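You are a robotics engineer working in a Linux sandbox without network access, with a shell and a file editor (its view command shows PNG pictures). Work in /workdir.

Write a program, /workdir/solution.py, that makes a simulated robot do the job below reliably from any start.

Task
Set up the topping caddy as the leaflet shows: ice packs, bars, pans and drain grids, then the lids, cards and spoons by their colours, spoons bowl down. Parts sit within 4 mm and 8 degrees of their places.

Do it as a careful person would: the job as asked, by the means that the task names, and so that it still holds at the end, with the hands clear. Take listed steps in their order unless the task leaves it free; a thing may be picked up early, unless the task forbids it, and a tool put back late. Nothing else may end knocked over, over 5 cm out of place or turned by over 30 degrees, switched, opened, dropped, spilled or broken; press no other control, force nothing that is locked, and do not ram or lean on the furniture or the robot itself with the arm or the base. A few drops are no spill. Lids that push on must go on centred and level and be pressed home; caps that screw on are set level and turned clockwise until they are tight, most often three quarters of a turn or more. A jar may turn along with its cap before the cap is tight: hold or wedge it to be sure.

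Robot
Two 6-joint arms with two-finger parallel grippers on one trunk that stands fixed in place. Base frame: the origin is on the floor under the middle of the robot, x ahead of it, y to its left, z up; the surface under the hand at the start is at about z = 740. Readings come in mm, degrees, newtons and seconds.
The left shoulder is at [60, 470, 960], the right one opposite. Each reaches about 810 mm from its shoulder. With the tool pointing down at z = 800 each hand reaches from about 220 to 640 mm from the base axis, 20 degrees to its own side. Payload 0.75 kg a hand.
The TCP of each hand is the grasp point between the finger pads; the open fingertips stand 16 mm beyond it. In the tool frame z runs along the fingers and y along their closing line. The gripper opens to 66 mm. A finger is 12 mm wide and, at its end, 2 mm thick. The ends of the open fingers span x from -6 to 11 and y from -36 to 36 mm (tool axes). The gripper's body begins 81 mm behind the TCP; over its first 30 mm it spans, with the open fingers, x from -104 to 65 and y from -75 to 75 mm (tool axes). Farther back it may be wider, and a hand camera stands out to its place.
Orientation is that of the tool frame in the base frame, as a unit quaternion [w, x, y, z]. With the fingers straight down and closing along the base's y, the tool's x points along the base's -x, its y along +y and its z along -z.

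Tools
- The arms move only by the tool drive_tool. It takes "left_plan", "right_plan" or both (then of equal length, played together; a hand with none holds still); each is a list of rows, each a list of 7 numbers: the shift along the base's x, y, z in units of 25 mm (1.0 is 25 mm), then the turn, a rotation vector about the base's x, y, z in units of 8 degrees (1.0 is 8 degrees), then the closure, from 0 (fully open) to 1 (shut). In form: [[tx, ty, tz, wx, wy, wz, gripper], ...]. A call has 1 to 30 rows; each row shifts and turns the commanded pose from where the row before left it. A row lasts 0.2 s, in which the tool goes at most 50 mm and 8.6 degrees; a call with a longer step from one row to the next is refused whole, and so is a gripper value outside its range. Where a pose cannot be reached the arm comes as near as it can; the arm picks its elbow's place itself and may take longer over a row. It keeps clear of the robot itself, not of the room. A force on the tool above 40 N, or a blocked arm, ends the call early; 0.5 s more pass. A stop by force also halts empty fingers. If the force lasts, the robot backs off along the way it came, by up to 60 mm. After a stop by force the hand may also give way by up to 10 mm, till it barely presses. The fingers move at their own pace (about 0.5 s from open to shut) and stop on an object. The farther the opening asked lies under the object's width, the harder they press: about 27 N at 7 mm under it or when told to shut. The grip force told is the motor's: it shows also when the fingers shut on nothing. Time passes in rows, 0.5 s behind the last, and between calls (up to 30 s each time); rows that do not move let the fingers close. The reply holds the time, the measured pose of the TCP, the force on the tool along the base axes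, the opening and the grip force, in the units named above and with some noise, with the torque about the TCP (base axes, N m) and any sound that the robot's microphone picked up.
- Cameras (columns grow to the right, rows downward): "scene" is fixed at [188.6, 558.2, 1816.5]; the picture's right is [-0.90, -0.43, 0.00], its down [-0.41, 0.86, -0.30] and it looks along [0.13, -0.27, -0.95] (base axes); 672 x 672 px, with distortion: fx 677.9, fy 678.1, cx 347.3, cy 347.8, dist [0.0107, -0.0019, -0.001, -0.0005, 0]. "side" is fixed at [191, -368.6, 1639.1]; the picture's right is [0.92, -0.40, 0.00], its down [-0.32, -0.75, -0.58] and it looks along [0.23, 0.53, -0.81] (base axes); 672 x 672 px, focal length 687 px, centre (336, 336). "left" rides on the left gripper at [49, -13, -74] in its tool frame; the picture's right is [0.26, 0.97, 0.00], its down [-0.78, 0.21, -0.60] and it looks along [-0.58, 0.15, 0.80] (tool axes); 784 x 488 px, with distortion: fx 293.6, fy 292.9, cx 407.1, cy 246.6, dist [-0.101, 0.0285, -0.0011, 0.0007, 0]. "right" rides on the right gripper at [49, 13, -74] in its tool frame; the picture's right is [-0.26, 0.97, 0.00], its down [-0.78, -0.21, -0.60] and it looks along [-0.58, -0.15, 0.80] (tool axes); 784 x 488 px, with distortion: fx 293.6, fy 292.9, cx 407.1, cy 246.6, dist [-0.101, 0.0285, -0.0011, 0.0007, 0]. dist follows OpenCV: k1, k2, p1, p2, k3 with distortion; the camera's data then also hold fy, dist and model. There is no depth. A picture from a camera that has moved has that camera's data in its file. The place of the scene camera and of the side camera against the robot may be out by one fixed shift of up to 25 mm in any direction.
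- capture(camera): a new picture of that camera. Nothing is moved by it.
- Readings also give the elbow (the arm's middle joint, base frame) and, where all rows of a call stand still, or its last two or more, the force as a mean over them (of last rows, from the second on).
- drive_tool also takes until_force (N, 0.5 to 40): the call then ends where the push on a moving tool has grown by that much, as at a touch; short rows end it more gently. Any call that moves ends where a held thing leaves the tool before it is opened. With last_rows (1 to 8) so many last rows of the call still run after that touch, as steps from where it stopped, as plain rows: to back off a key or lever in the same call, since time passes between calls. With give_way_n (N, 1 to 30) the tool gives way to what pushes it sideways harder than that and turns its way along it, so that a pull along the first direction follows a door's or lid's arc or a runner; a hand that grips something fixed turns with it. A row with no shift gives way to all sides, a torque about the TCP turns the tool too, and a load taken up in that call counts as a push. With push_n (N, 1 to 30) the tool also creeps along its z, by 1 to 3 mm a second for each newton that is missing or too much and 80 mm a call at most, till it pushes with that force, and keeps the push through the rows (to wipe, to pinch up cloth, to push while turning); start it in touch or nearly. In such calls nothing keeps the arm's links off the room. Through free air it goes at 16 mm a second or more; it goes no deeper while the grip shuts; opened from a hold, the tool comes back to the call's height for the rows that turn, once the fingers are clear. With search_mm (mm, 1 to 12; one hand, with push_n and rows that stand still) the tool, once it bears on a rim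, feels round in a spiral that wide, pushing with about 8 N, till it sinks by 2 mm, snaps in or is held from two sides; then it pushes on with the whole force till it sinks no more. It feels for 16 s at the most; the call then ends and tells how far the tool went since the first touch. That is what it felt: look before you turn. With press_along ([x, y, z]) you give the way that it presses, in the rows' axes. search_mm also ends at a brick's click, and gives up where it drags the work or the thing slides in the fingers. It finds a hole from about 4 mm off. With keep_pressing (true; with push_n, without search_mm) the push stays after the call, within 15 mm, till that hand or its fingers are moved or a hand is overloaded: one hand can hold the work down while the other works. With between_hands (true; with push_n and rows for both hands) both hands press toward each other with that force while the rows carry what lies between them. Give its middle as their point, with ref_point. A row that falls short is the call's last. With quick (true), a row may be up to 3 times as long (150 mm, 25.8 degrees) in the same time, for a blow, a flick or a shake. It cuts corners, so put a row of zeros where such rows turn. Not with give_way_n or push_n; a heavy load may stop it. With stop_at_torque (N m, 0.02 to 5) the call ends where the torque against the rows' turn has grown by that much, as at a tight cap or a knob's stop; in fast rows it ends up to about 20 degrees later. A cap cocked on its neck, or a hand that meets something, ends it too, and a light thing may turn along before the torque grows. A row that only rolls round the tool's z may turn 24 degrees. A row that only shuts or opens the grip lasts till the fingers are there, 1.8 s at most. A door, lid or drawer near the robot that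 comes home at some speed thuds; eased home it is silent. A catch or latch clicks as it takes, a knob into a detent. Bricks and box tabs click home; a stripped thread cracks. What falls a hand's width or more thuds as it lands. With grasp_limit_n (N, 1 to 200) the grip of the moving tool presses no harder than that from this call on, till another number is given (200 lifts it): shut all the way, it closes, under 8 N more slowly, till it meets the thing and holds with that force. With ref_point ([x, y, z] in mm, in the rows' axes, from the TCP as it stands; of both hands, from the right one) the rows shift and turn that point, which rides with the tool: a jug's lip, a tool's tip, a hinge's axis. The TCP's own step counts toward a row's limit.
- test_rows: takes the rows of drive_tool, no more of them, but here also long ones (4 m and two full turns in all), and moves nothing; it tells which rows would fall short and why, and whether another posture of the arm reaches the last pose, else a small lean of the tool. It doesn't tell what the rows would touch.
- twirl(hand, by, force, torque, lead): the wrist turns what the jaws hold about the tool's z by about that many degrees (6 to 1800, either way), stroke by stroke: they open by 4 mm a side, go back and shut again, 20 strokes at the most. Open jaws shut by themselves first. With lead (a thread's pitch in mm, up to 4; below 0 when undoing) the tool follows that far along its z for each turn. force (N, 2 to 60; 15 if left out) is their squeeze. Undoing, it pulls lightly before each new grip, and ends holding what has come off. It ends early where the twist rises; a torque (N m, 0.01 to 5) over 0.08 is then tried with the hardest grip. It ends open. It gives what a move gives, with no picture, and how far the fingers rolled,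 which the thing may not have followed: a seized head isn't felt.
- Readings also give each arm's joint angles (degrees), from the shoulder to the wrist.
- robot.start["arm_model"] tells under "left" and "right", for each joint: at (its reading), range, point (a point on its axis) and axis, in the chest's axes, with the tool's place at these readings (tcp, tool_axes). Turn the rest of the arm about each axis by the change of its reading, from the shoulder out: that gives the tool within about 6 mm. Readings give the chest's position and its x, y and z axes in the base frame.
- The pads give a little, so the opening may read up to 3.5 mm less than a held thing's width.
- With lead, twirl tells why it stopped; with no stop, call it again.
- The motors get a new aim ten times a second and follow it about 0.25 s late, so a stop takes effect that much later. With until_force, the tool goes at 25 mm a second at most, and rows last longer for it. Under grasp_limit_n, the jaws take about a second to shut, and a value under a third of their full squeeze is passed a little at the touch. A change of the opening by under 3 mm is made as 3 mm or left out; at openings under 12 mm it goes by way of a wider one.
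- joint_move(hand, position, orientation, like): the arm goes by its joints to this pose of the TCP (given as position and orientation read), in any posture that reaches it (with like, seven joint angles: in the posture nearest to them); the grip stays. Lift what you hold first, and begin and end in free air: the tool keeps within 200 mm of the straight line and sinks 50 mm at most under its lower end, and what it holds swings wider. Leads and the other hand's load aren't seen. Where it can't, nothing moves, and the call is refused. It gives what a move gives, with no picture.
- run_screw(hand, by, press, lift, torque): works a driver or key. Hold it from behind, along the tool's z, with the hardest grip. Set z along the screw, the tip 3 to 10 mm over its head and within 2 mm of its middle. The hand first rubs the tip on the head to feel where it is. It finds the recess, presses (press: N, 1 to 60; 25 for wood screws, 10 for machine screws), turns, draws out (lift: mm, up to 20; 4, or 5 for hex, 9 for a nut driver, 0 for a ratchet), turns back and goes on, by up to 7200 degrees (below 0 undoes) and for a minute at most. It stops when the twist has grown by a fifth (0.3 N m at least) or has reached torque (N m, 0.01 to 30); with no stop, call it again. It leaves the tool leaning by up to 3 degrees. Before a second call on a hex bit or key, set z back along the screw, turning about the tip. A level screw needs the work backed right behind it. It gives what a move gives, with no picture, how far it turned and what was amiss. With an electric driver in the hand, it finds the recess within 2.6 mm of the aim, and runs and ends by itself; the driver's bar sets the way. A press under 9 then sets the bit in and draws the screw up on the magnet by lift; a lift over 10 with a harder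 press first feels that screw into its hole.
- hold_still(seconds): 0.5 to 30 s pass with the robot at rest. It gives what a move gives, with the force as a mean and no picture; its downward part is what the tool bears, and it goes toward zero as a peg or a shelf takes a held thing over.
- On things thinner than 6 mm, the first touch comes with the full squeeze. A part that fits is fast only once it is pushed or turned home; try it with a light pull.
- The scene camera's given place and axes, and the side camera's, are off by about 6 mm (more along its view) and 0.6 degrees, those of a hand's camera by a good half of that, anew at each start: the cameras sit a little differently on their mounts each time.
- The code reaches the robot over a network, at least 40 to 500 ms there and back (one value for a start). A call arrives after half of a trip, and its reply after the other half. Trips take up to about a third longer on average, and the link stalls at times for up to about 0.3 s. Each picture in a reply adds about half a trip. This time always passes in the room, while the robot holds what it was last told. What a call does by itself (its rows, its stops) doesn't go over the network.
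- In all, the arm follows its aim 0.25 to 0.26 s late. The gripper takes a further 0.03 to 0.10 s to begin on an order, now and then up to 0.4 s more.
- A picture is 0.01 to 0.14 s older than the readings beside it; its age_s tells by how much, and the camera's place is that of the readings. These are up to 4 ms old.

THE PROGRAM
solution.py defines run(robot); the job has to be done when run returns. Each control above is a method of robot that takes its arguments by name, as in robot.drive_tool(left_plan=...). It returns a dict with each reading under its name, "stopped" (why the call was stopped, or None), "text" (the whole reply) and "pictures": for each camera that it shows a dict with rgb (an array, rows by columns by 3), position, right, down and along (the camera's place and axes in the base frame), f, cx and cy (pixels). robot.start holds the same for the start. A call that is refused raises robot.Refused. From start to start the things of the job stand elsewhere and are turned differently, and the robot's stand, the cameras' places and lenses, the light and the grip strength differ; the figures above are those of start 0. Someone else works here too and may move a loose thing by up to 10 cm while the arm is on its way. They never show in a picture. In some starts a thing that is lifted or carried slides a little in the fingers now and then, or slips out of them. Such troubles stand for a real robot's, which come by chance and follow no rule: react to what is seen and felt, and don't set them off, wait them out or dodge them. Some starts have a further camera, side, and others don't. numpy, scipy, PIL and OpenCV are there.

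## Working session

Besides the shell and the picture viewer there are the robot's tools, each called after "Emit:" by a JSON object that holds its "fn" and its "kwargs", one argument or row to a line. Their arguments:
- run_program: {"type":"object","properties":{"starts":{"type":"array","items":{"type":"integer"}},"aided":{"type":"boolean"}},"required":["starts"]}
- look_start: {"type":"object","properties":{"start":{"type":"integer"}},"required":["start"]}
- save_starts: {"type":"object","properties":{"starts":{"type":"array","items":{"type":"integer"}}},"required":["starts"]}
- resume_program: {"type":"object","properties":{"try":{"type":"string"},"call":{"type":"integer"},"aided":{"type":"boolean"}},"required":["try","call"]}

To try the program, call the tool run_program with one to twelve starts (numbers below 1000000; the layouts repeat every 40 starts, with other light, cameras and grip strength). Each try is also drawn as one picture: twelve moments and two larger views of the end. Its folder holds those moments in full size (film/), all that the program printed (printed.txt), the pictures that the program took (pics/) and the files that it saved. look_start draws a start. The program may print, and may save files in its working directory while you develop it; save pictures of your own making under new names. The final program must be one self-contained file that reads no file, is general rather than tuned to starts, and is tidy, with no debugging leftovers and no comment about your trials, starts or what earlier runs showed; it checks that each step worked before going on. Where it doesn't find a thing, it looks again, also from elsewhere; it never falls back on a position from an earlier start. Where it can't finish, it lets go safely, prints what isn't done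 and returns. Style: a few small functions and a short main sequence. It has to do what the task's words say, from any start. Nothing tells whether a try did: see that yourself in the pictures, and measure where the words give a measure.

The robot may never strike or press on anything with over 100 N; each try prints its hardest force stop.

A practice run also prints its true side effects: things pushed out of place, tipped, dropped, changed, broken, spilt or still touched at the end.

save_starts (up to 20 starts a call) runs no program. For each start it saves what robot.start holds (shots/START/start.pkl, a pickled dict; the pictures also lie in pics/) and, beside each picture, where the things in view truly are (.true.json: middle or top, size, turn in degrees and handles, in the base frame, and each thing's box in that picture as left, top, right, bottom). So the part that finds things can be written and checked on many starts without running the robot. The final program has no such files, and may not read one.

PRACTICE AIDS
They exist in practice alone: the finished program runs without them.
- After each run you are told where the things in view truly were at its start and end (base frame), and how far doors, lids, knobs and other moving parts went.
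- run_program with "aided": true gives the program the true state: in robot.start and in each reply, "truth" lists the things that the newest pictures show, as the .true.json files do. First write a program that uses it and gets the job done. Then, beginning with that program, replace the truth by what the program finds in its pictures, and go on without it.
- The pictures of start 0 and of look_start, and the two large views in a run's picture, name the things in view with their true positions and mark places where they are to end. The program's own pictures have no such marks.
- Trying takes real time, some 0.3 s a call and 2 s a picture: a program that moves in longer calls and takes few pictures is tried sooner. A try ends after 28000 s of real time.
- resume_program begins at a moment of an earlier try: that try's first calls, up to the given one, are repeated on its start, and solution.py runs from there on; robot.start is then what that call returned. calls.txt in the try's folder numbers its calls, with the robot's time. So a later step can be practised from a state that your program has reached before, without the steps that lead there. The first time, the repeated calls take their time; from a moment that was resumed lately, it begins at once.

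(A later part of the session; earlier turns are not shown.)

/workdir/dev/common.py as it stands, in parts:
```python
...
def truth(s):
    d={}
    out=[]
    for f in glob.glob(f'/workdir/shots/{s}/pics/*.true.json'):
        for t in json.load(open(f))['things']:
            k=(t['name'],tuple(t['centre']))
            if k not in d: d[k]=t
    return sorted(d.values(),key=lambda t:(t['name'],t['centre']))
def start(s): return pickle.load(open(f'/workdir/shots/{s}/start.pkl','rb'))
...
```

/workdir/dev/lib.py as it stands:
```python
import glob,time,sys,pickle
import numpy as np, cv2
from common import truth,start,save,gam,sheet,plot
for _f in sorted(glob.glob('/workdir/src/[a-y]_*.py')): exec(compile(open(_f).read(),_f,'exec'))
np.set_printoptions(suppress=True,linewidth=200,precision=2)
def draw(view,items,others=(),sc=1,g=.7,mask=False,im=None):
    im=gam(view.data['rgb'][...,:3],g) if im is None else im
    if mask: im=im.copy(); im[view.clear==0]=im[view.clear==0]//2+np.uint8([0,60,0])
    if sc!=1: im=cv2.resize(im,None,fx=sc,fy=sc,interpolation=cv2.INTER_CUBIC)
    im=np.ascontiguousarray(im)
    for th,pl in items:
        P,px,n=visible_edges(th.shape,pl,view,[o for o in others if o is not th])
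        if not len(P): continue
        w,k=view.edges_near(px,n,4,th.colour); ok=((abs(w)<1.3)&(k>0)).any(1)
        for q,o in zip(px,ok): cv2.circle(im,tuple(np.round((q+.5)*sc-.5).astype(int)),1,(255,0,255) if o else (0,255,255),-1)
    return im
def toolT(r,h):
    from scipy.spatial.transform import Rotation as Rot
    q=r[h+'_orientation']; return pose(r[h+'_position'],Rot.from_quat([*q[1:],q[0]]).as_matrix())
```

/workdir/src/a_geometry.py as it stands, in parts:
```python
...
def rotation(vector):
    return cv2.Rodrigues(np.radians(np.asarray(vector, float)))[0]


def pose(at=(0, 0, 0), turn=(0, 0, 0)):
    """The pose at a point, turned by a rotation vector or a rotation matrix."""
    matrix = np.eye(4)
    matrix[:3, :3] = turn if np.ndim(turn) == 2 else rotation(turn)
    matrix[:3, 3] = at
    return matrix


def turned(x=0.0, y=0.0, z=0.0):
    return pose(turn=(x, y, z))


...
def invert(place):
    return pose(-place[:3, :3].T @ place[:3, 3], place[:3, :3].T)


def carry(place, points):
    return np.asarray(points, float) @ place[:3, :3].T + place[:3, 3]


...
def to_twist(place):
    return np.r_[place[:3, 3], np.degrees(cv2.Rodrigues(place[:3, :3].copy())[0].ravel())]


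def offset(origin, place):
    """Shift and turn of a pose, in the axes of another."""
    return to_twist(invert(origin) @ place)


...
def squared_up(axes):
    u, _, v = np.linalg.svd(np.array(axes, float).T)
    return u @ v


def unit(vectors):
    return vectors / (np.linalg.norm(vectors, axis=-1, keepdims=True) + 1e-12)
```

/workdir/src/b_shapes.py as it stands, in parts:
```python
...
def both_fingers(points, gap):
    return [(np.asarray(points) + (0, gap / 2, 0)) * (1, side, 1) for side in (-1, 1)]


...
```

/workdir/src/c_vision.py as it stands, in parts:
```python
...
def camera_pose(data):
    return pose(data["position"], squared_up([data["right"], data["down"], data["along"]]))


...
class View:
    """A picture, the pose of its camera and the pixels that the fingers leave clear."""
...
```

```bash
cd /workdir/src; cat > d_arm.py <<'E'


# ---------------------------------------------------------------- the arms

UPPER_ARM, FOREARM, HAND, SHOULDER_BEND = 305.94, 300.0, 200.0, 11.31
JOINTS = [0, 1, 3, 4, 5, 6]
LOWEST, HIGHEST = np.array([-100, -60, 26, -150, 18, -170]), np.array([100, 67.5, 150, 150, 120, 170])
FULL_GAP = 66.0
DOWN = turned(y=180)


def reading_pose(reply, side):
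    w, *axis = reply[side + "_orientation"]
    angle = np.degrees(2 * np.arctan2(np.linalg.norm(axis), w))
    return pose(reply[side + "_position"], angle * unit(np.array(axis)))


def in_range(joints, spare=0.0):
    return joints is not None and (joints > LOWEST + spare).all() and (joints < HIGHEST - spare).all()


class Arm:
    """One arm with its gripper and camera. Joints are as read; poses are the true ones."""

    def __init__(self, robot, side):
        self.robot, self.side = robot, side
        model, chest = robot.start["arm_model"][side], np.round(robot.start["chest position"])
        self.shoulder = chest + model["point"][1]
        self.error = np.zeros(6)        # true joint angles less the readings
        self.aim = pose(chest + model["tcp"], squared_up(model["tool_axes"]))    # the robot's command
        self.nominal_mount = invert(self.aim) @ camera_pose(robot.start["pictures"][side])
        self.mount = self.nominal_mount
        self.sag, self.push = np.zeros(6), np.zeros(6)
        self.closure = 0.0
        self.read(robot.start)

    def read(self, reply):
        self.joints = self.inverse(reading_pose(reply, self.side))
        self.gap = reply[self.side + "_finger_gap"]

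    def forward(self, joints):
        heading = rotation((0, 0, joints[0]))
        upper = heading @ rotation((0, joints[1] + SHOULDER_BEND, 0))
        fore = heading @ rotation((0, joints[1] + joints[2], 0))
        tool = fore @ rotation((0, 0, joints[3])) @ rotation((0, joints[4], 0)) @ rotation((0, 0, joints[5]))
        return pose(self.shoulder + UPPER_ARM * upper[:, 2] + FOREARM * fore[:, 2] + HAND * tool[:, 2], tool)

    def inverse(self, place):
        x, y, z = wrist = place[:3, 3] - HAND * place[:3, 2] - self.shoulder
        span = np.linalg.norm(wrist)
        heading, slope = np.degrees([np.arctan2(y, x), np.arctan2(np.hypot(x, y), z)])
        upper, fore = (np.degrees(np.arccos(np.clip((a * a + span * span - b * b) / (2 * a * span), -1, 1)))
                       for a, b in ((UPPER_ARM, FOREARM), (FOREARM, UPPER_ARM)))
        rest = (rotation((0, 0, heading)) @ rotation((0, slope + fore, 0))).T @ place[:3, :3]
        hand = np.degrees([np.arctan2(rest[1, 2], rest[0, 2]), np.arccos(np.clip(rest[2, 2], -1, 1)),
                           np.arctan2(rest[2, 1], -rest[2, 0])])
        return np.r_[heading, slope - upper - SHOULDER_BEND, upper + fore + SHOULDER_BEND, hand]

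    def tool(self, joints=None):
        return self.forward((self.joints if joints is None else joints) + self.error)

    def joints_for(self, place):
        return self.inverse(place) - self.error

    def look(self):
        data = self.robot.capture(camera=self.side)["pictures"][self.side]
        self.joints = self.inverse(camera_pose(data) @ invert(self.nominal_mount))
        fingers = [carry(invert(self.mount), finger)
                   for piece in FINGER_PIECES for finger in both_fingers(piece, self.gap)]
        view = View(data, self.tool() @ self.mount, fingers)
        view.joints = self.joints
        return view

    def drive(self, aims, closure=None, **options):
        """Sends the command through some poses, one row each."""
        self.closure = self.closure if closure is None else closure
        rows = []
        for aim in aims:
            step = np.r_[aim[:3, 3] - self.aim[:3, 3], to_twist(aim @ invert(self.aim))[3:]]
            parts = int(max(np.linalg.norm(step[:3]) / 49, np.linalg.norm(step[3:]) / 8.4)) + 1
            rows += [[*map(float, step / parts / (25, 25, 25, 8, 8, 8)), float(self.closure)]] * parts
            self.aim = aim
        for first in range(0, len(rows), 30):
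            reply = self.robot.drive_tool(**{self.side + "_plan": rows[first:first + 30]}, **options)
            self.read(reply)
            if reply["stopped"]:
                raise RuntimeError(reply["text"])
        return reply

    def follow(self, path, speed=35, closure=None):
        """Moves along a path of joint angles, leading each joint by its sag and its friction."""
        path = np.vstack([self.joints, path])
        tools = [self.forward(joints) for joints in path]
        steps = [offset(a, b) for a, b in zip(tools, tools[1:])]
        run = np.cumsum([0] + [max(np.linalg.norm(s[:3]) / speed, np.linalg.norm(s[3:]) / 7.5) + 1e-6 for s in steps])
        pace = np.r_[0.3, 0.7, np.ones(int(run[-1])), 0.7, 0.3] if run[-1] > 1 else np.array([0.6, 0.4])
        spots = np.cumsum(pace) / pace.sum() * run[-1]
        rows = np.stack([np.interp(spots, run, column) for column in path.T], 1)
        aims, last = [], self.joints
        for joints in rows:
            moved = abs(joints - last) > 0.02
            self.push = np.where(moved, np.sign(joints - last), self.push)
            last = np.where(moved, joints, last)
            aims.append(self.forward(joints + self.sag + self.push * self.friction(joints)))
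        return self.drive(aims + aims[-1:], closure)

    def friction(self, joints):
        return np.array([0.17, 0.6, 0.4, 0.2, 0.2, 0.2])

    def over(self, heading, radius, height, lean=0.0, spin=0.0, roll=0.0):
        """A pose that points down, placed by its bearing and distance from the shoulder."""
        return (pose((*self.shoulder[:2], TABLE + height), (0, 0, heading)) @ pose((radius, 0, 0))
                @ turned(roll, -lean) @ turned(z=spin) @ DOWN)
E
cat > /workdir/dev/build.py <<'E'
import glob,sys
s=''.join(open(f).read() for f in sorted(glob.glob('/workdir/src/[a-y]_*.py')))
for f in sys.argv[1:]: s+='\n\n'+open('/workdir/dev/'+f).read()
open('/workdir/solution.py','w').write(s); print(len(s.splitlines()),'lines')
E
cat > /workdir/dev/x_data.py <<'E'
import pickle
def run(robot):
    arms={h:Arm(robot,h) for h in('left','right')}; L=[];V=[]
    cad=[t for t in robot.start['truth'] if 'caddy' in t['name']]
    c=np.array(cad[0]['centre'] if cad else (480,150,775),float)
    rng=np.random.default_rng(int(c[0]*7+c[1]))
    def go(a,q,tag,speed=35):
        q0=a.joints.copy(); r=a.follow(np.linspace(a.joints,q,12)[1:],speed)
        L.append(dict(h=a.side,tag=tag,q0=q0,goal=q,q=a.joints.copy(),c=a.inverse(a.aim),push=a.push.copy(),text=r['text'][:200],t=r['time_s']))
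    def snap(a,tag):
        v=a.look(); d=dict(v.data); d['rgb']=cv2.imencode('.png',d['rgb'])[1]; V.append(dict(h=a.side,tag=tag,q=a.joints.copy(),pic=d,gap=a.gap))
    park={h:a.over(10 if h=='left' else -10,260,260) for h,a in arms.items()}
    for h,a in arms.items():
        go(a,a.joints_for(park[h]),'park')
        r=robot.joint_move(hand=h,position=list(map(float,park[h][:3,3])),orientation=robot_quat(park[h])); a.aim=park[h]; a.read(r); a.push[:]=0
        L.append(dict(h=h,tag='jm',q=a.joints.copy(),c=a.inverse(a.aim),text=r['text'][:300]))
    d=dict(robot.capture(camera='scene')['pictures']['scene']); d['rgb']=cv2.imencode('.png',d['rgb'])[1]; V.append(dict(h='scene',tag='scene',pic=d))
    for h,a in arms.items():
        hs,rs=((18,-15),(280,420,560)) if h=='left' else ((24,50),(310,450,580))
        for k,hd in enumerate(hs):
            for r in rs[::1-2*k]:
                go(a,a.joints_for(a.over(hd,r,215,lean=8 if r>500 else 0)),'survey'); snap(a,'survey')
        n=0
        while n<(10 if h=='left' else 6):
            R=turned(z=rng.uniform(-70,0) if h=='left' else rng.uniform(20,90))@turned(rng.uniform(-22,22),-rng.uniform(-12,35))@turned(z=rng.uniform(-165,165) if h=='left' else rng.uniform(-60,60))@DOWN
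            ray=(R@a.mount)[:3,:3]@unit(np.array([0,-.33,1])); dist=rng.uniform(200,300) if h=='left' else rng.uniform(250,420)
            T=pose(c-ray*dist,(R@a.mount)[:3,:3])@invert(a.mount); q=a.joints_for(T)
            path=[a.tool(x)[:3,3] for x in np.linspace(a.joints,q,10)]
            if not in_range(q,3) or min(p[2] for p in path)<880 or max(p[0] for p in path[1:])>600: continue
            go(a,q,'cal'); snap(a,'cal'); n+=1
        go(a,a.joints_for(park[h]),'park')
    pickle.dump((L,V,{k:v for k,v in robot.start.items() if k!='pictures'},{h:a.nominal_mount for h,a in arms.items()}),open('data.pkl','wb'))
def robot_quat(T):
    from scipy.spatial.transform import Rotation as Rot
    q=Rot.from_matrix(T[:3,:3]).as_quat(); return [float(x) for x in (q[3],*q[:3])]
E
cd ../dev; cat > t.py <<'E'
from lib import *
class R: pass
for s in (0,1,7):
  r=R(); r.start=start(s)
  for h in('left','right'):
    a=Arm(r,h); print(a.joints,r.start[h+'_joint angles'],offset(a.aim,a.forward(a.joints)))
E
python t.py; python build.py x_data.py
```

```text
[-7.21  1.42 81.14 -0.22 98.22 -7.24] [7.2, 1.6, 0.0, 81.0, 0.2, 98.3, 7.2] [ 0.2  -0.    0.   -0.01 -0.02 -0.03]
[ 63.55  35.69  40.08  -0.   105.25  63.21] [63.5, 35.8, 0.0, 40.0, 0.1, 105.2, 63.2] [ 0.1  -0.1   0.    0.03 -0.03 -0.05]
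[-49.67   3.07  81.3    0.02  96.36 -49.55] [49.7, 3.2, 0.0, 81.2, 0.0, 96.4, 49.5] [-0.   -0.    0.1   0.05  0.01 -0.03]
[55.69 33.69 57.63  0.11 89.74 55.46] [55.7, 33.7, 0.0, 57.6, 0.2, 89.7, 55.4] [-0.    0.1  -0.    0.04  0.01  0.01]
[-50.09   6.7   74.26  -0.07  99.85 -49.98] [50.1, 6.8, 0.0, 74.2, 0.1, 99.9, 49.9] [ 0.    0.   -0.   -0.01 -0.03  0.01]
[51.71 14.73 75.87  0.09 90.2  51.48] [51.7, 14.8, 0.0, 75.8, 0.1, 90.2, 51.4] [-0.1   0.1  -0.   -0.03 -0.03  0.01]
700 lines
```

Emit:
{"fn": "run_program", "kwargs": {
  "starts": [0,3],
  "aided": true
}}

```text
start 0: the simulator could not run this start; take another

start 3: the simulator could not run this start; take another
```

```bash
cd /workdir; ls -la runs runs/* | tail -40; python -c "import solution; print('ok')"
```

```text
total 16688
drwxr-xr-x 4 agent agent     4096 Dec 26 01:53 .
drwxr-xr-x 8 agent agent     4096 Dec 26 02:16 ..
-rw-r--r-- 1 agent agent     6426 Jan  1  1970 calls.txt
-rw-r--r-- 1 agent agent 16015019 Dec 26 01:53 exp.pkl
drwxr-xr-x 2 agent agent     4096 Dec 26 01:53 film
-rw-r--r-- 1 agent agent  1037693 Jan  1  1970 film.png
drwxr-xr-x 2 agent agent     4096 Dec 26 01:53 pics
-rw-r--r-- 1 agent agent      587 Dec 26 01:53 printed.txt
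-rw-r--r-- 1 agent agent     2924 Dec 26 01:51 solution.py

runs/006_start0:
total 18048
drwxr-xr-x 4 agent agent     4096 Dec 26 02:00 .
drwxr-xr-x 8 agent agent     4096 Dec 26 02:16 ..
-rw-r--r-- 1 agent agent     1166 Jan  1  1970 calls.txt
-rw-r--r-- 1 agent agent 17326286 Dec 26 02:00 exp.pkl
drwxr-xr-x 2 agent agent     4096 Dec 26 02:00 film
-rw-r--r-- 1 agent agent  1123253 Jan  1  1970 film.png
drwxr-xr-x 2 agent agent     4096 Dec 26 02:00 pics
-rw-r--r-- 1 agent agent        0 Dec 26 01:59 printed.txt
-rw-r--r-- 1 agent agent     2852 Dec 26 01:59 solution.py

runs/007_start0:
total 52
drwxr-xr-x 4 agent agent  4096 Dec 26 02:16 .
drwxr-xr-x 8 agent agent  4096 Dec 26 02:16 ..
drwxr-xr-x 2 agent agent  4096 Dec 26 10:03 .link
drwxr-xr-x 2 agent agent  4096 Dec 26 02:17 pics
-rw-r--r-- 1 agent agent     0 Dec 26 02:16 printed.txt
-rw-r--r-- 1 agent agent 33353 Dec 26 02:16 solution.py

runs/007_start3:
total 52
drwxr-xr-x 4 agent agent  4096 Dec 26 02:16 .
drwxr-xr-x 8 agent agent  4096 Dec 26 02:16 ..
drwxr-xr-x 2 agent agent  4096 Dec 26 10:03 .link
drwxr-xr-x 2 agent agent  4096 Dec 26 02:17 pics
-rw-r--r-- 1 agent agent     0 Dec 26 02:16 printed.txt
-rw-r--r-- 1 agent agent 33353 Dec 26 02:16 solution.py
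ok
```

```bash
cd /workdir; ls -la --time-style=full-iso runs/007_start0/pics runs/007_start3/pics runs/007_start0/.link | awk '{print $7,$9}' | grep -v json | tr '\n' ' '; echo; ps aux | head -20
```

```text
    10:03:33.208799858 . 02:16:53.243776482 .. 00:00:00.000000000 answer0 00:00:00.000000000 answer1 00:00:00.000000000 answer10 00:00:00.000000000 answer11 00:00:00.000000000 answer12 00:00:00.000000000 answer13 00:00:00.000000000 answer14 00:00:00.000000000 answer15 00:00:00.000000000 answer16 00:00:00.000000000 answer17 00:00:00.000000000 answer18 00:00:00.000000000 answer19 00:00:00.000000000 answer2 00:00:00.000000000 answer20 00:00:00.000000000 answer21 00:00:00.000000000 answer22 00:00:00.000000000 answer23 00:00:00.000000000 answer24 00:00:00.000000000 answer25 00:00:00.000000000 answer26 00:00:00.000000000 answer27 00:00:00.000000000 answer28 00:00:00.000000000 answer29 00:00:00.000000000 answer3 00:00:00.000000000 answer30 00:00:00.000000000 answer31 00:00:00.000000000 answer32 00:00:00.000000000 answer33 00:00:00.000000000 answer34 00:00:00.000000000 answer35 00:00:00.000000000 answer36 00:00:00.000000000 answer37 00:00:00.000000000 answer38 00:00:00.000000000 answer4 00:00:00.000000000 answer5 00:00:00.000000000 answer6 00:00:00.000000000 answer7 00:00:00.000000000 answer8 00:00:00.000000000 answer9 02:16:53.609433894 call1 02:17:00.688306952 call10 02:17:01.528491402 call11 02:17:02.628937927 call12 02:17:03.727457081 call13 02:17:04.477449036 call14 02:17:05.311776923 call15 02:17:06.342635365 call16 02:17:07.162732926 call17 02:17:07.842647316 call18 02:17:08.820047958 call19 02:16:54.488956972 call2 02:17:09.806621079 call20 02:17:11.654469719 call21 02:17:12.955366081 call22 02:17:14.771777269 call23 02:17:15.929492264 call24 02:17:18.056077917 call25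 02:17:19.076684336 call26 02:17:19.869325009 call27 02:17:22.020136401 call28 02:17:23.382333840 call29 02:16:54.761505676 call3 02:17:24.115923136 call30 02:17:26.140998125 call31 02:17:26.666880694 call32 02:17:27.290974097 call33 02:17:28.222126001 call34 02:17:28.932430759 call35 02:17:30.544652423 call36 02:17:31.533898574 call37 02:17:32.843543896 call38 02:16:56.305302543 call4 02:16:57.016121681 call5 02:16:57.754537597 call6 02:16:58.387387749 call7 02:16:59.113488996 call8 02:16:59.931948957 call9 10:03:33.208799858 end 02:16:53.204529708 pid 02:16:53.527776492 up       02:17:33.474140008 . 02:16:53.243776482 .. 00:00:00.000000000 000_left.png 00:00:00.000000000 000_right.png 00:00:00.000000000 000_scene.png 00:00:00.000000000 000_side.png 00:00:00.000000000 006_scene.png 00:00:00.000000000 008_left.png 00:00:00.000000000 010_left.png 00:00:00.000000000 013_left.png 00:00:00.000000000 015_left.png 00:00:00.000000000 018_left.png 00:00:00.000000000 020_left.png 00:00:00.000000000 023_left.png 00:00:00.000000000 026_left.png 00:00:00.000000000 029_left.png 00:00:00.000000000 033_left.png 00:00:00.000000000 037_left.png 00:00:00.000000000 041_left.png 00:00:00.000000000 043_left.png 00:00:00.000000000 046_left.png 00:00:00.000000000 048_left.png       02:17:31.393347742 . 02:16:53.095776476 .. 00:00:00.000000000 000_left.png 00:00:00.000000000 000_right.png 00:00:00.000000000 000_scene.png 00:00:00.000000000 000_side.png 00:00:00.000000000 006_scene.png 00:00:00.000000000 008_left.png 00:00:00.000000000 010_left.png 00:00:00.000000000 013_left.png 00:00:00.000000000 015_left.png 00:00:00.000000000 018_left.png 00:00:00.000000000 020_left.png 00:00:00.000000000 022_left.png 00:00:00.000000000 025_left.png 00:00:00.000000000 027_left.png 00:00:00.000000000 030_left.png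 00:00:00.000000000 033_left.png 00:00:00.000000000 036_left.png 00:00:00.000000000 040_left.png 00:00:00.000000000 044_left.png 00:00:00.000000000 048_left.png 
USER       PID %CPU %MEM    VSZ   RSS TTY      STAT START   TIME COMMAND
root         1  0.1  0.3  64884 12912 ?        S<Ll 01:32   0:58 /process_api --firecracker-init --addr 0.0.0.0:2024 --max-ws-buffer-size 32768 --block-local-connections --log-vsock-port 5002 --control-vsock-port 5001 --listen-vsock-port 2024 --tcp-readiness-only --auth-required
root         2  0.0  0.0      0     0 ?        S    01:32   0:00 [kthreadd]
root         3  0.0  0.0      0     0 ?        S    01:32   0:00 [pool_workqueue_release]
root         4  0.0  0.0      0     0 ?        I<   01:32   0:00 [kworker/R-rcu_gp]
root         5  0.0  0.0      0     0 ?        I<   01:32   0:00 [kworker/R-sync_wq]
root         6  0.0  0.0      0     0 ?        I<   01:32   0:00 [kworker/R-kvfree_rcu_reclaim]
root         7  0.0  0.0      0     0 ?        I<   01:32   0:00 [kworker/R-slub_flushwq]
root         8  0.0  0.0      0     0 ?        I<   01:32   0:00 [kworker/R-netns]
root        10  0.0  0.0      0     0 ?        I<   01:32   0:00 [kworker/0:0H-kblockd]
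root        13  0.0  0.0      0     0 ?        I<   01:32   0:00 [kworker/R-mm_percpu_wq]
root        14  0.0  0.0      0     0 ?        S    01:32   0:00 [ksoftirqd/0]
root        15  0.0  0.0      0     0 ?        I    01:32   0:01 [rcu_preempt]
root        16  0.0  0.0      0     0 ?        S    01:32   0:00 [rcu_exp_par_gp_kthread_worker/0]
root        17  0.0  0.0      0     0 ?        S    01:32   0:00 [rcu_exp_gp_kthread_worker]
root        18  0.0  0.0      0     0 ?        S    01:32   0:00 [migration/0]
root        19  0.0  0.0      0     0 ?        I<   01:32   0:00 [kworker/R-vmap_drain]
root        20  0.0  0.0      0     0 ?        I<   01:32   0:00 [kworker/R-vmap_drain_helpers]
root        21  0.0  0.0      0     0 ?        S    01:32   0:00 [cpuhp/0]
root        22  0.0  0.0      0     0 ?        S    01:32   0:00 [cpuhp/1]
```

```bash
cd /workdir/dev; cat > t.py <<'E'
from lib import *
import json
class R: pass
for s in (0,3):
    r=R(); r.start=start(s); a=Arm(r,'left')
    for f in sorted(glob.glob(f'../runs/007_start{s}/pics/*_left.json'))[-4:]:
        d=json.load(open(f)); print(s,f[-13:],(camera_pose(d)@invert(a.nominal_mount))[:3,3])
print(d.keys())
E
timeout 60 python t.py
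```

```text
0 041_left.json [361.5  282.57 918.52]
0 043_left.json [406.09 162.85 907.04]
0 046_left.json [362.52 329.27 906.94]
0 048_left.json [387.33 231.38 879.29]
3 036_left.json [539.33 226.62 960.25]
3 040_left.json [417.64 157.73 963.49]
3 044_left.json [394.36 239.86 936.78]
3 048_left.json [427.08 161.89 878.41]
dict_keys(['position', 'right', 'down', 'along', 'f', 'cx', 'cy', 'fy', 'dist', 'model', 'age_s'])
```

```bash
cd /workdir
cat > dev/x_guard.py <<'E'
import signal as _signal, faulthandler as _fh, time as _time, sys as _sys
cv2.setNumThreads(1)
class _Guard:
    """watchdog: ends the try if it computes too long between calls or runs too long"""
    def __init__(s,robot,total):
        s._r=robot; s._end=_time.time()+total; s.Refused=robot.Refused; s.start=robot.start; s.n=0; s.busy=0.0
        def boom(*a): raise KeyboardInterrupt('watchdog')
        try: _signal.signal(_signal.SIGALRM,boom); s._sig=True
        except ValueError: s._sig=False
        s._arm()
    def _arm(s):
        if s._sig: _signal.alarm(240)
        _fh.dump_traceback_later(300,exit=True,file=_sys.__stderr__)
    def off(s):
        if s._sig: _signal.alarm(0)
        _fh.cancel_dump_traceback_later()
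    def __getattr__(s,name):
        f=getattr(s._r,name)
        def call(**k):
            if _time.time()>s._end: raise KeyboardInterrupt('total time')
            s._arm(); s.n+=1; t=_time.time(); r=f(**k); s.busy+=_time.time()-t; s._arm(); return r
        return call
_inner=run
def run(robot):
    g=_Guard(robot,globals().get('LIMIT',2400)); t=_time.time()
    try: _inner(g)
    except KeyboardInterrupt:
        import traceback; traceback.print_exc(file=_sys.stdout)
    finally:
        g.off(); print('calls',g.n,'real %.0f s, in robot %.0f s, cpu %.0f s'%(_time.time()-t,g.busy,_time.process_time()),'alarm',g._sig)
E
cd dev; python - <<'E'
s=open('x_data.py').read()
s=s.replace("        while n<(10 if h=='left' else 6):\n","        for _ in range(3000):\n            if n>=(10 if h=='left' else 6): break\n").replace("min(p[2] for p in path)<880","min(p[2] for p in path[2:])<880")
s+="\nLIMIT=400\n"
open('x_data.py','w').write(s)
E
grep -n while ../src/*.py x_data.py; python build.py x_data.py x_guard.py
```

```text
735 lines
```

Emit:
{"fn": "run_program", "kwargs": {
  "starts": [0,3,4,7,13,19,21,31],
  "aided": true
}}

```text
start 0: the program ran to its end; ended at 127 s after 66 calls; force stops 0; side effects: none; picture: runs/008_start0/film.png
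truly, at the start (base frame, mm): topping caddy middle [416.0, 248.0, 775.0], turned -22.0 degrees; ice pack middle [512.0, 42.0, 754.0], turned -93.0 degrees; pan bar middle [362.0, -138.0, 756.0], turned -90.0 degrees; ice pack middle [512.0, -36.0, 754.0], turned -87.0 degrees; pan bar middle [362.0, -174.0, 756.0], turned -90.0 degrees; topping pan middle [352.0, 660.0, 769.0], turned -90.0 degrees; drain grid middle [357.0, 44.0, 758.0], turned -90.0 degrees; yellow pan lid middle [493.0, 566.0, 758.0], turned -90.0 degrees; cheese card middle [584.0, 479.0, 764.0], turned -90.0 degrees; yellow topping spoon middle [530.0, -134.0, 753.0], turned 90.0 degrees; topping pan middle [352.0, 566.0, 769.0], turned -90.0 degrees; drain grid middle [357.0, -22.0, 758.0], turned -90.0 degrees; green pan lid middle [494.0, 472.0, 758.0], turned -90.0 degrees; chives card middle [583.0, 655.0, 764.0], turned -90.0 degrees; green topping spoon middle [530.0, -172.0, 753.0], turned 90.0 degrees; topping pan middle [353.0, 472.0, 769.0], turned -90.0 degrees
truly, at the end (base frame, mm): topping caddy middle [416.0, 248.0, 775.0], turned -22.0 degrees; ice pack middle [512.0, 42.0, 754.0], turned -93.0 degrees; pan bar middle [362.0, -138.0, 756.0], turned -90.0 degrees; ice pack middle [512.0, -36.0, 754.0], turned -87.0 degrees; pan bar middle [362.0, -174.0, 756.0], turned -90.0 degrees; topping pan middle [352.0, 660.0, 769.0], turned -90.0 degrees; drain grid middle [357.0, 44.0, 758.0], turned -90.0 degrees; yellow pan lid middle [493.0, 566.0, 758.0], turned -90.0 degrees; cheese card middle [584.0, 479.0, 764.0], turned -90.0 degrees; yellow topping spoon middle [530.0, -134.0, 753.0], turned 90.0 degrees; topping pan middle [352.0, 566.0, 769.0], turned -90.0 degrees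; drain grid middle [357.0, -22.0, 758.0], turned -90.0 degrees; green pan lid middle [494.0, 472.0, 758.0], turned -90.0 degrees; chives card middle [583.0, 655.0, 764.0], turned -90.0 degrees; green topping spoon middle [530.0, -172.0, 753.0], turned 90.0 degrees; topping pan middle [353.0, 472.0, 769.0], turned -90.0 degrees
calls 66 real 64 s, in robot 63 s, cpu 2 s alarm True

start 3: the program ran to its end; ended at 117 s after 66 calls; force stops 0; side effects: none; picture: runs/008_start3/film.png
truly, at the start (base frame, mm): topping caddy middle [474.0, 202.0, 775.0], turned 11.0 degrees; ice pack middle [580.0, -12.0, 754.0], turned -95.0 degrees; pan bar middle [422.0, -185.0, 756.0], turned -92.0 degrees; ice pack middle [577.0, -90.0, 754.0], turned -89.0 degrees; pan bar middle [390.0, -256.0, 755.0], turned -125.0 degrees; topping pan middle [408.0, 609.0, 769.0], turned -90.0 degrees; drain grid middle [425.0, -3.0, 758.0], turned -92.0 degrees; yellow pan lid middle [549.0, 515.0, 758.0], turned -90.0 degrees; cheese card middle [639.0, 427.0, 764.0], turned -90.0 degrees; yellow topping spoon middle [590.0, -188.0, 753.0], turned 88.0 degrees; topping pan middle [408.0, 515.0, 769.0], turned -90.0 degrees; drain grid middle [422.0, -69.0, 758.0], turned -92.0 degrees; green pan lid middle [549.0, 421.0, 758.0], turned -90.0 degrees; chives card middle [639.0, 603.0, 764.0], turned -90.0 degrees; green topping spoon middle [588.0, -226.0, 753.0], turned 88.0 degrees; topping pan middle [408.0, 421.0, 769.0], turned -90.0 degrees
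truly, at the end (base frame, mm): topping caddy middle [474.0, 202.0, 775.0], turned 11.0 degrees; ice pack middle [580.0, -12.0, 754.0], turned -95.0 degrees; pan bar middle [422.0, -185.0, 756.0], turned -92.0 degrees; ice pack middle [577.0, -90.0, 754.0], turned -89.0 degrees; pan bar middle [390.0, -256.0, 755.0], turned -125.0 degrees; topping pan middle [408.0, 609.0, 769.0], turned -90.0 degrees; drain grid middle [425.0, -3.0, 758.0], turned -92.0 degrees; yellow pan lid middle [549.0, 515.0, 758.0], turned -90.0 degrees; cheese card middle [639.0, 427.0, 764.0], turned -90.0 degrees; yellow topping spoon middle [590.0, -188.0, 753.0], turned 88.0 degrees; topping pan middle [408.0, 515.0, 769.0], turned -90.0 degrees; drain grid middle [422.0, -69.0, 758.0], turned -92.0 degrees; green pan lid middle [549.0, 421.0, 758.0], turned -90.0 degrees; chives card middle [639.0, 603.0, 764.0], turned -90.0 degrees; green topping spoon middle [588.0, -226.0, 753.0], turned 88.0 degrees; topping pan middle [408.0, 421.0, 769.0], turned -90.0 degrees
calls 66 real 65 s, in robot 64 s, cpu 2 s alarm True

start 4: the program ran to its end; ended at 121 s after 65 calls; force stops 0; side effects: none; picture: runs/008_start4/film.png
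truly, at the start (base frame, mm): topping caddy middle [516.0, 181.0, 775.0], turned 5.0 degrees; ice pack middle [623.0, -39.0, 754.0], turned -95.0 degrees; pan bar middle [467.0, -213.0, 756.0], turned -92.0 degrees; ice pack middle [620.0, -117.0, 754.0], turned -89.0 degrees; pan bar middle [455.0, -285.0, 746.0], turned -94.0 degrees; topping pan middle [458.0, 559.0, 769.0], turned -90.0 degrees; drain grid middle [468.0, -31.0, 758.0], turned -92.0 degrees; yellow pan lid middle [599.0, 465.0, 758.0], turned -90.0 degrees; cheese card middle [689.0, 377.0, 764.0], turned -90.0 degrees; yellow topping spoon middle [634.0, -215.0, 753.0], turned 88.0 degrees; topping pan middle [458.0, 465.0, 769.0], turned -90.0 degrees; drain grid middle [466.0, -97.0, 758.0], turned -92.0 degrees; green pan lid middle [599.0, 371.0, 758.0], turned -90.0 degrees; chives card middle [689.0, 553.0, 764.0], turned -90.0 degrees; green topping spoon middle [633.0, -253.0, 753.0], turned 88.0 degrees; topping pan middle [458.0, 371.0, 769.0], turned -90.0 degrees
truly, at the end (base frame, mm): topping caddy middle [516.0, 181.0, 775.0], turned 5.0 degrees; ice pack middle [623.0, -39.0, 754.0], turned -95.0 degrees; pan bar middle [467.0, -213.0, 756.0], turned -92.0 degrees; ice pack middle [620.0, -117.0, 754.0], turned -89.0 degrees; pan bar middle [455.0, -285.0, 746.0], turned -94.0 degrees; topping pan middle [458.0, 559.0, 769.0], turned -90.0 degrees; drain grid middle [468.0, -31.0, 758.0], turned -92.0 degrees; yellow pan lid middle [599.0, 465.0, 758.0], turned -90.0 degrees; cheese card middle [689.0, 377.0, 764.0], turned -90.0 degrees; yellow topping spoon middle [634.0, -215.0, 753.0], turned 88.0 degrees; topping pan middle [458.0, 465.0, 769.0], turned -90.0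 degrees; drain grid middle [466.0, -97.0, 758.0], turned -92.0 degrees; green pan lid middle [599.0, 371.0, 758.0], turned -90.0 degrees; chives card middle [689.0, 553.0, 764.0], turned -90.0 degrees; green topping spoon middle [633.0, -253.0, 753.0], turned 88.0 degrees; topping pan middle [458.0, 371.0, 769.0], turned -90.0 degrees
calls 65 real 63 s, in robot 63 s, cpu 2 s alarm True

start 7: the program ran to its end; ended at 116 s after 64 calls; force stops 0; side effects: none; picture: runs/008_start7/film.png
truly, at the start (base frame, mm): topping caddy middle [525.0, 111.0, 775.0], turned -91.0 degrees; ice pack middle [581.0, -97.0, 754.0], turned -96.0 degrees; pan bar middle [423.0, -271.0, 756.0], turned -93.0 degrees; ice pack middle [577.0, -175.0, 754.0], turned -90.0 degrees; pan bar middle [391.0, -347.0, 746.0], turned 87.0 degrees; topping pan middle [402.0, 502.0, 769.0], turned -90.0 degrees; drain grid middle [426.0, -89.0, 758.0], turned -93.0 degrees; yellow pan lid middle [543.0, 408.0, 758.0], turned -90.0 degrees; cheese card middle [633.0, 319.0, 764.0], turned -90.0 degrees; yellow topping spoon middle [590.0, -274.0, 753.0], turned 87.0 degrees; topping pan middle [402.0, 408.0, 769.0], turned -90.0 degrees; drain grid middle [423.0, -155.0, 758.0], turned -93.0 degrees; green pan lid middle [543.0, 314.0, 758.0], turned -90.0 degrees; chives card middle [633.0, 495.0, 764.0], turned -90.0 degrees; green topping spoon middle [589.0, -312.0, 753.0], turned 87.0 degrees; topping pan middle [402.0, 314.0, 769.0], turned -90.0 degrees
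truly, at the end (base frame, mm): topping caddy middle [525.0, 111.0, 775.0], turned -91.0 degrees; ice pack middle [581.0, -97.0, 754.0], turned -96.0 degrees; pan bar middle [423.0, -271.0, 756.0], turned -93.0 degrees; ice pack middle [577.0, -175.0, 754.0], turned -90.0 degrees; pan bar middle [391.0, -347.0, 746.0], turned 87.0 degrees; topping pan middle [402.0, 502.0, 769.0], turned -90.0 degrees; drain grid middle [426.0, -89.0, 758.0], turned -93.0 degrees; yellow pan lid middle [543.0, 408.0, 758.0], turned -90.0 degrees; cheese card middle [633.0, 319.0, 764.0], turned -90.0 degrees; yellow topping spoon middle [590.0, -274.0, 753.0], turned 87.0 degrees; topping pan middle [402.0, 408.0, 769.0], turned -90.0 degrees; drain grid middle [423.0, -155.0, 758.0], turned -93.0 degrees; green pan lid middle [543.0, 314.0, 758.0], turned -90.0 degrees; chives card middle [633.0, 495.0, 764.0], turned -90.0 degrees; green topping spoon middle [589.0, -312.0, 753.0], turned 87.0 degrees; topping pan middle [402.0, 314.0, 769.0], turned -90.0 degrees
calls 64 real 63 s, in robot 62 s, cpu 2 s alarm True

start 13: the program ran to its end; ended at 105 s after 63 calls; force stops 0; side effects: none; picture: runs/008_start13/film.png
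truly, at the start (base frame, mm): topping caddy middle [517.0, 116.0, 775.0], turned -81.0 degrees; ice pack middle [564.0, -100.0, 754.0], turned -92.0 degrees; pan bar middle [415.0, -281.0, 756.0], turned -89.0 degrees; ice pack middle [564.0, -178.0, 754.0], turned -86.0 degrees; pan bar middle [443.0, -326.0, 757.0], turned 110.0 degrees; topping pan middle [405.0, 510.0, 769.0], turned -89.0 degrees; drain grid middle [409.0, -99.0, 758.0], turned -89.0 degrees; yellow pan lid middle [548.0, 418.0, 758.0], turned -89.0 degrees; cheese card middle [639.0, 332.0, 764.0], turned -89.0 degrees; yellow topping spoon middle [583.0, -275.0, 753.0], turned 91.0 degrees; topping pan middle [407.0, 416.0, 769.0], turned -89.0 degrees; drain grid middle [409.0, -165.0, 758.0], turned -89.0 degrees; green pan lid middle [549.0, 324.0, 758.0], turned -89.0 degrees; chives card middle [636.0, 508.0, 764.0], turned -89.0 degrees; green topping spoon middle [583.0, -313.0, 753.0], turned 91.0 degrees; topping pan middle [408.0, 322.0, 769.0], turned -89.0 degrees
truly, at the end (base frame, mm): topping caddy middle [517.0, 116.0, 775.0], turned -81.0 degrees; ice pack middle [564.0, -100.0, 754.0], turned -92.0 degrees; pan bar middle [415.0, -281.0, 756.0], turned -89.0 degrees; ice pack middle [564.0, -178.0, 754.0], turned -86.0 degrees; pan bar middle [443.0, -326.0, 757.0], turned 110.0 degrees; topping pan middle [405.0, 510.0, 769.0], turned -89.0 degrees; drain grid middle [409.0, -99.0, 758.0], turned -89.0 degrees; yellow pan lid middle [548.0, 418.0, 758.0], turned -89.0 degrees; cheese card middle [639.0, 332.0, 764.0], turned -89.0 degrees; yellow topping spoon middle [583.0, -275.0, 753.0], turned 91.0 degrees; topping pan middle [407.0, 416.0, 769.0], turned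 -89.0 degrees; drain grid middle [409.0, -165.0, 758.0], turned -89.0 degrees; green pan lid middle [549.0, 324.0, 758.0], turned -89.0 degrees; chives card middle [636.0, 508.0, 764.0], turned -89.0 degrees; green topping spoon middle [583.0, -313.0, 753.0], turned 91.0 degrees; topping pan middle [408.0, 322.0, 769.0], turned -89.0 degrees
calls 63 real 62 s, in robot 61 s, cpu 2 s alarm True

start 19: the program ran to its end; ended at 145 s after 66 calls; force stops 0; side effects: none; picture: runs/008_start19/film.png
truly, at the start (base frame, mm): topping caddy middle [551.0, 168.0, 775.0], turned 99.0 degrees; ice pack middle [617.0, -45.0, 754.0], turned -93.0 degrees; pan bar middle [467.0, -225.0, 756.0], turned -90.0 degrees; ice pack middle [617.0, -123.0, 754.0], turned -87.0 degrees; pan bar middle [415.0, -305.0, 746.0], turned -87.0 degrees; topping pan middle [458.0, 559.0, 769.0], turned -90.0 degrees; drain grid middle [462.0, -43.0, 758.0], turned -90.0 degrees; yellow pan lid middle [599.0, 465.0, 758.0], turned -90.0 degrees; cheese card middle [689.0, 377.0, 764.0], turned -90.0 degrees; yellow topping spoon middle [635.0, -221.0, 753.0], turned 90.0 degrees; topping pan middle [458.0, 465.0, 769.0], turned -90.0 degrees; drain grid middle [462.0, -109.0, 758.0], turned -90.0 degrees; green pan lid middle [599.0, 371.0, 758.0], turned -90.0 degrees; chives card middle [689.0, 553.0, 764.0], turned -90.0 degrees; green topping spoon middle [635.0, -259.0, 753.0], turned 90.0 degrees; topping pan middle [458.0, 371.0, 769.0], turned -90.0 degrees
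truly, at the end (base frame, mm): topping caddy middle [551.0, 168.0, 775.0], turned 99.0 degrees; ice pack middle [617.0, -45.0, 754.0], turned -93.0 degrees; pan bar middle [467.0, -225.0, 756.0], turned -90.0 degrees; ice pack middle [617.0, -123.0, 754.0], turned -87.0 degrees; pan bar middle [415.0, -305.0, 746.0], turned -87.0 degrees; topping pan middle [458.0, 559.0, 769.0], turned -90.0 degrees; drain grid middle [462.0, -43.0, 758.0], turned -90.0 degrees; yellow pan lid middle [599.0, 465.0, 758.0], turned -90.0 degrees; cheese card middle [689.0, 377.0, 764.0], turned -90.0 degrees; yellow topping spoon middle [635.0, -221.0, 753.0], turned 90.0 degrees; topping pan middle [458.0, 465.0, 769.0], turned -90.0 degrees; drain grid middle [462.0, -109.0, 758.0], turned -90.0 degrees; green pan lid middle [599.0, 371.0, 758.0], turned -90.0 degrees; chives card middle [689.0, 553.0, 764.0], turned -90.0 degrees; green topping spoon middle [635.0, -259.0, 753.0], turned 90.0 degrees; topping pan middle [458.0, 371.0, 769.0], turned -90.0 degrees
calls 66 real 69 s, in robot 68 s, cpu 2 s alarm True

start 21: the program ran to its end; ended at 140 s after 67 calls; force stops 0; side effects: none; picture: runs/008_start21/film.png
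truly, at the start (base frame, mm): topping caddy middle [479.0, 95.0, 775.0], turned -175.0 degrees; ice pack middle [580.0, -114.0, 754.0], turned -98.0 degrees; pan bar middle [415.0, -280.0, 756.0], turned -95.0 degrees; ice pack middle [573.0, -192.0, 754.0], turned -92.0 degrees; pan bar middle [414.0, -347.0, 746.0], turned -94.0 degrees; topping pan middle [408.0, 509.0, 769.0], turned -90.0 degrees; drain grid middle [426.0, -99.0, 758.0], turned -95.0 degrees; yellow pan lid middle [549.0, 415.0, 758.0], turned -90.0 degrees; cheese card middle [639.0, 327.0, 764.0], turned -90.0 degrees; yellow topping spoon middle [583.0, -291.0, 753.0], turned 85.0 degrees; topping pan middle [408.0, 415.0, 769.0], turned -90.0 degrees; drain grid middle [420.0, -164.0, 758.0], turned -95.0 degrees; green pan lid middle [549.0, 321.0, 758.0], turned -90.0 degrees; chives card middle [639.0, 503.0, 764.0], turned -90.0 degrees; green topping spoon middle [579.0, -329.0, 753.0], turned 85.0 degrees; topping pan middle [408.0, 321.0, 769.0], turned -90.0 degrees
truly, at the end (base frame, mm): topping caddy middle [479.0, 95.0, 775.0], turned -175.0 degrees; ice pack middle [580.0, -114.0, 754.0], turned -98.0 degrees; pan bar middle [415.0, -280.0, 756.0], turned -95.0 degrees; ice pack middle [573.0, -192.0, 754.0], turned -92.0 degrees; pan bar middle [414.0, -347.0, 746.0], turned -94.0 degrees; topping pan middle [408.0, 509.0, 769.0], turned -90.0 degrees; drain grid middle [426.0, -99.0, 758.0], turned -95.0 degrees; yellow pan lid middle [549.0, 415.0, 758.0], turned -90.0 degrees; cheese card middle [639.0, 327.0, 764.0], turned -90.0 degrees; yellow topping spoon middle [583.0, -291.0, 753.0], turned 85.0 degrees; topping pan middle [408.0, 415.0, 769.0], turned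 -90.0 degrees; drain grid middle [420.0, -164.0, 758.0], turned -95.0 degrees; green pan lid middle [549.0, 321.0, 758.0], turned -90.0 degrees; chives card middle [639.0, 503.0, 764.0], turned -90.0 degrees; green topping spoon middle [579.0, -329.0, 753.0], turned 85.0 degrees; topping pan middle [408.0, 321.0, 769.0], turned -90.0 degrees
calls 67 real 66 s, in robot 65 s, cpu 2 s alarm True

start 31: the program ran to its end; ended at 131 s after 65 calls; force stops 0; side effects: none; picture: runs/008_start31/film.png
truly, at the start (base frame, mm): topping caddy middle [557.0, 201.0, 775.0], turned -175.0 degrees; ice pack middle [617.0, 5.0, 754.0], turned -93.0 degrees; pan bar middle [467.0, -175.0, 756.0], turned -90.0 degrees; ice pack middle [617.0, -73.0, 754.0], turned -87.0 degrees; pan bar middle [490.0, -250.0, 746.0], turned -82.0 degrees; topping pan middle [458.0, 609.0, 769.0], turned -90.0 degrees; drain grid middle [485.0, 39.0, 760.0], turned 101.0 degrees; yellow pan lid middle [599.0, 515.0, 758.0], turned -90.0 degrees; cheese card middle [689.0, 427.0, 764.0], turned -90.0 degrees; yellow topping spoon middle [634.0, -171.0, 753.0], turned 90.0 degrees; topping pan middle [458.0, 515.0, 769.0], turned -90.0 degrees; drain grid middle [462.0, -59.0, 758.0], turned -90.0 degrees; green pan lid middle [599.0, 421.0, 758.0], turned -90.0 degrees; chives card middle [689.0, 603.0, 764.0], turned -90.0 degrees; green topping spoon middle [634.0, -209.0, 753.0], turned 90.0 degrees; topping pan middle [458.0, 421.0, 769.0], turned -90.0 degrees
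truly, at the end (base frame, mm): topping caddy middle [557.0, 201.0, 775.0], turned -175.0 degrees; ice pack middle [617.0, 5.0, 754.0], turned -93.0 degrees; pan bar middle [467.0, -175.0, 756.0], turned -90.0 degrees; ice pack middle [617.0, -73.0, 754.0], turned -87.0 degrees; pan bar middle [490.0, -250.0, 746.0], turned -82.0 degrees; topping pan middle [458.0, 609.0, 769.0], turned -90.0 degrees; drain grid middle [485.0, 39.0, 760.0], turned 101.0 degrees; yellow pan lid middle [599.0, 515.0, 758.0], turned -90.0 degrees; cheese card middle [689.0, 427.0, 764.0], turned -90.0 degrees; yellow topping spoon middle [634.0, -171.0, 753.0], turned 90.0 degrees; topping pan middle [458.0, 515.0, 769.0], turned -90.0 degrees; drain grid middle [462.0, -59.0, 758.0], turned -90.0 degrees; green pan lid middle [599.0, 421.0, 758.0], turned -90.0 degrees; chives card middle [689.0, 603.0, 764.0], turned -90.0 degrees; green topping spoon middle [634.0, -209.0, 753.0], turned 90.0 degrees; topping pan middle [458.0, 421.0, 769.0], turned -90.0 degrees
calls 65 real 65 s, in robot 64 s, cpu 2 s alarm True
```

```bash
cd /workdir/dev; cat > d8.py <<'E'
from lib import *
S8=[0,3,4,7,13,19,21,31]
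class R: pass
def load(s,run='008'):
    L,V,st,M=pickle.load(open(f'/workdir/runs/{run}_start{s}/data.pkl','rb'))
    for v in V: v['pic']['rgb']=cv2.imdecode(v['pic']['rgb'],-1)
    r=R(); r.start=start(s); arms={h:Arm(r,h) for h in('left','right')}
    return L,V,arms
def mk(v,arms):
    a=arms[v['h']]; w=View(v['pic'],a.tool(v['q'])@a.mount,[carry(invert(a.mount),f) for p in FINGER_PIECES for f in both_fingers(p,v['gap'])]); w.joints=v['q']; return w
def true_caddy(s):
    c=[t for t in truth(s) if 'caddy' in t['name']][0]; return pose((*c['centre'][:2],740),(0,0,c['yaw']))@pose((0,7,0))
E
cat > t.py <<'E'
from d8 import *
rows=[]
for s in S8:
    L,V,st,M=pickle.load(open(f'/workdir/runs/008_start{s}/data.pkl','rb'))
    for l in L:
        if l['tag']=='jm':
            if s in(0,3): print(s,l['h'],l['c']-l['q'],l['text'][:100])
        elif 'out of' in l['text'] or 'short' in l['text']: print(s,l['text'])
    for h in('left','right'):
        for l in [l for l in L if l['h']==h][2:]: rows.append((s,h=='left',l))
def tq(q):
    s=lambda a:np.sin(np.radians(a)); 
    return s(q[1]+11.3),s(q[1]+q[2]),s(q[1]+q[2])*np.cos(np.radians(q[4]))+np.cos(np.radians(q[1]+q[2]))*s(q[4])*np.cos(np.radians(q[3]))
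for j in range(6):
    X=[];Y=[];G=[]
    for s,h,l in rows:
        if abs(l['q'][j]-l['q0'][j])<2: continue
        d=np.sign(l['q'][j]-l['q0'][j]); f=np.array([1,*tq(l['q'])]); X.append(np.r_[f,d*f]); Y.append(l['c'][j]-l['q'][j]); G.append(S8.index(s)*2+h)
    X=np.array(X);Y=np.array(Y);G=np.array(G); b=np.linalg.lstsq(X,Y,rcond=None)[0]; r=Y-X@b
    print(j,b,'rms',r.std().round(3))
    O=np.eye(16)[G]; X2=np.c_[X,O,O*X[:,4:5]]; b2=np.linalg.solve(X2.T@X2+1e-3*np.eye(40),X2.T@r); print('   bias',b2[8:24],'\n   band',b2[24:],(r-X2@b2).std().round(3))
E
timeout 100 python t.py
```

```text
0 left [-0.29  0.09 -0.33 -0.03 -0.1  -0.3 ] time_s: 3.2
left_position: [313.9, 516.2, 998.7]
left_orientation: [-0.003, -0.087, 0.996, 0.0]
left
0 right [ 0.5  -0.13 -0.02 -0.43 -0.23  0.61] time_s: 8.8
left_position: [313.9, 515.3, 998.2]
left_orientation: [-0.003, -0.087, 0.996, 0.0]
left
3 left [-0.29 -0.   -0.06  0.46 -0.1  -0.63] time_s: 3.6
left_position: [315.5, 514.8, 999.7]
left_orientation: [-0.001, -0.085, 0.996, -0.004]
l
3 right [ 0.19 -0.09  0.18 -0.09 -0.44  0.11] time_s: 8.7
left_position: [315.2, 514.7, 998.9]
left_orientation: [-0.002, -0.085, 0.996, -0.003]
l
0 [ 0.08 -0.08 -0.01 -0.06  0.56 -0.02 -0.43 -0.03] rms 0.112
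   bias [-0.08  0.03  0.05 -0.05  0.06 -0.   -0.11  0.02 -0.01  0.01  0.    0.09 -0.04 -0.05  0.05 -0.03] 
   band [ 0.05  0.01 -0.01 -0.02 -0.02  0.02  0.07  0.06  0.07 -0.03  0.01  0.01 -0.   -0.06 -0.01  0.  ] 0.097
1 [-0.3  -0.82 -0.33  0.03  0.15  0.44  0.35  0.1 ] rms 0.197
   bias [ 0.03 -0.02 -0.02 -0.05 -0.03  0.03 -0.02  0.07 -0.14 -0.05  0.01  0.03  0.05  0.07  0.11  0.01] 
   band [ 0.19 -0.01  0.07 -0.03 -0.08  0.05  0.05 -0.02  0.02  0.06 -0.02 -0.    0.02  0.01  0.09 -0.07] 0.18
2 [ 1.08 -0.01 -1.58 -0.27  0.39 -0.24  0.1   0.07] rms 0.338
   bias [-0.21 -0.01 -0.06  0.27  0.13 -0.09 -0.07 -0.06  0.26  0.05  0.01 -0.14 -0.24 -0.2  -0.23  0.05] 
   band [ 0.27 -0.09  0.1  -0.02 -0.06  0.16  0.03  0.03 -0.04 -0.03  0.04 -0.11  0.13  0.16  0.09 -0.02] 0.288
3 [-0.89 -0.09  0.9   0.35  1.72  0.06 -1.63  0.06] rms 0.224
   bias [-0.08 -0.06 -0.1   0.11  0.29 -0.02 -0.07 -0.06  0.16  0.   -0.01 -0.08 -0.08  0.05  0.17  0.03] 
   band [ 0.22 -0.06  0.04 -0.07 -0.01  0.03  0.04  0.02  0.09  0.13  0.14  0.01  0.1  -0.07  0.06 -0.09] 0.192
4 [-0.3   0.16  0.2  -0.18  0.54 -0.16 -0.35  0.04] rms 0.246
   bias [ 0.21  0.06  0.04 -0.22 -0.19  0.1   0.07  0.   -0.25 -0.04 -0.04  0.1   0.16  0.08  0.12 -0.12] 
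   band [ 0.14 -0.08  0.06 -0.07 -0.06  0.11 -0.03  0.    0.   -0.01  0.08  0.01  0.03  0.03  0.01  0.  ] 0.203
5 [ 0.19 -0.06 -0.11 -0.21  1.46  0.08 -1.29 -0.2 ] rms 0.239
   bias [ 0.07  0.09  0.09 -0.13 -0.16  0.01 -0.01 -0.04 -0.2  -0.02  0.07  0.16 -0.12  0.04  0.12 -0.07] 
   band [ 0.07 -0.17  0.09 -0.07 -0.05  0.09 -0.   -0.01  0.09  0.12 -0.07  0.07  0.08  0.11 -0.09 -0.11] 0.202
```

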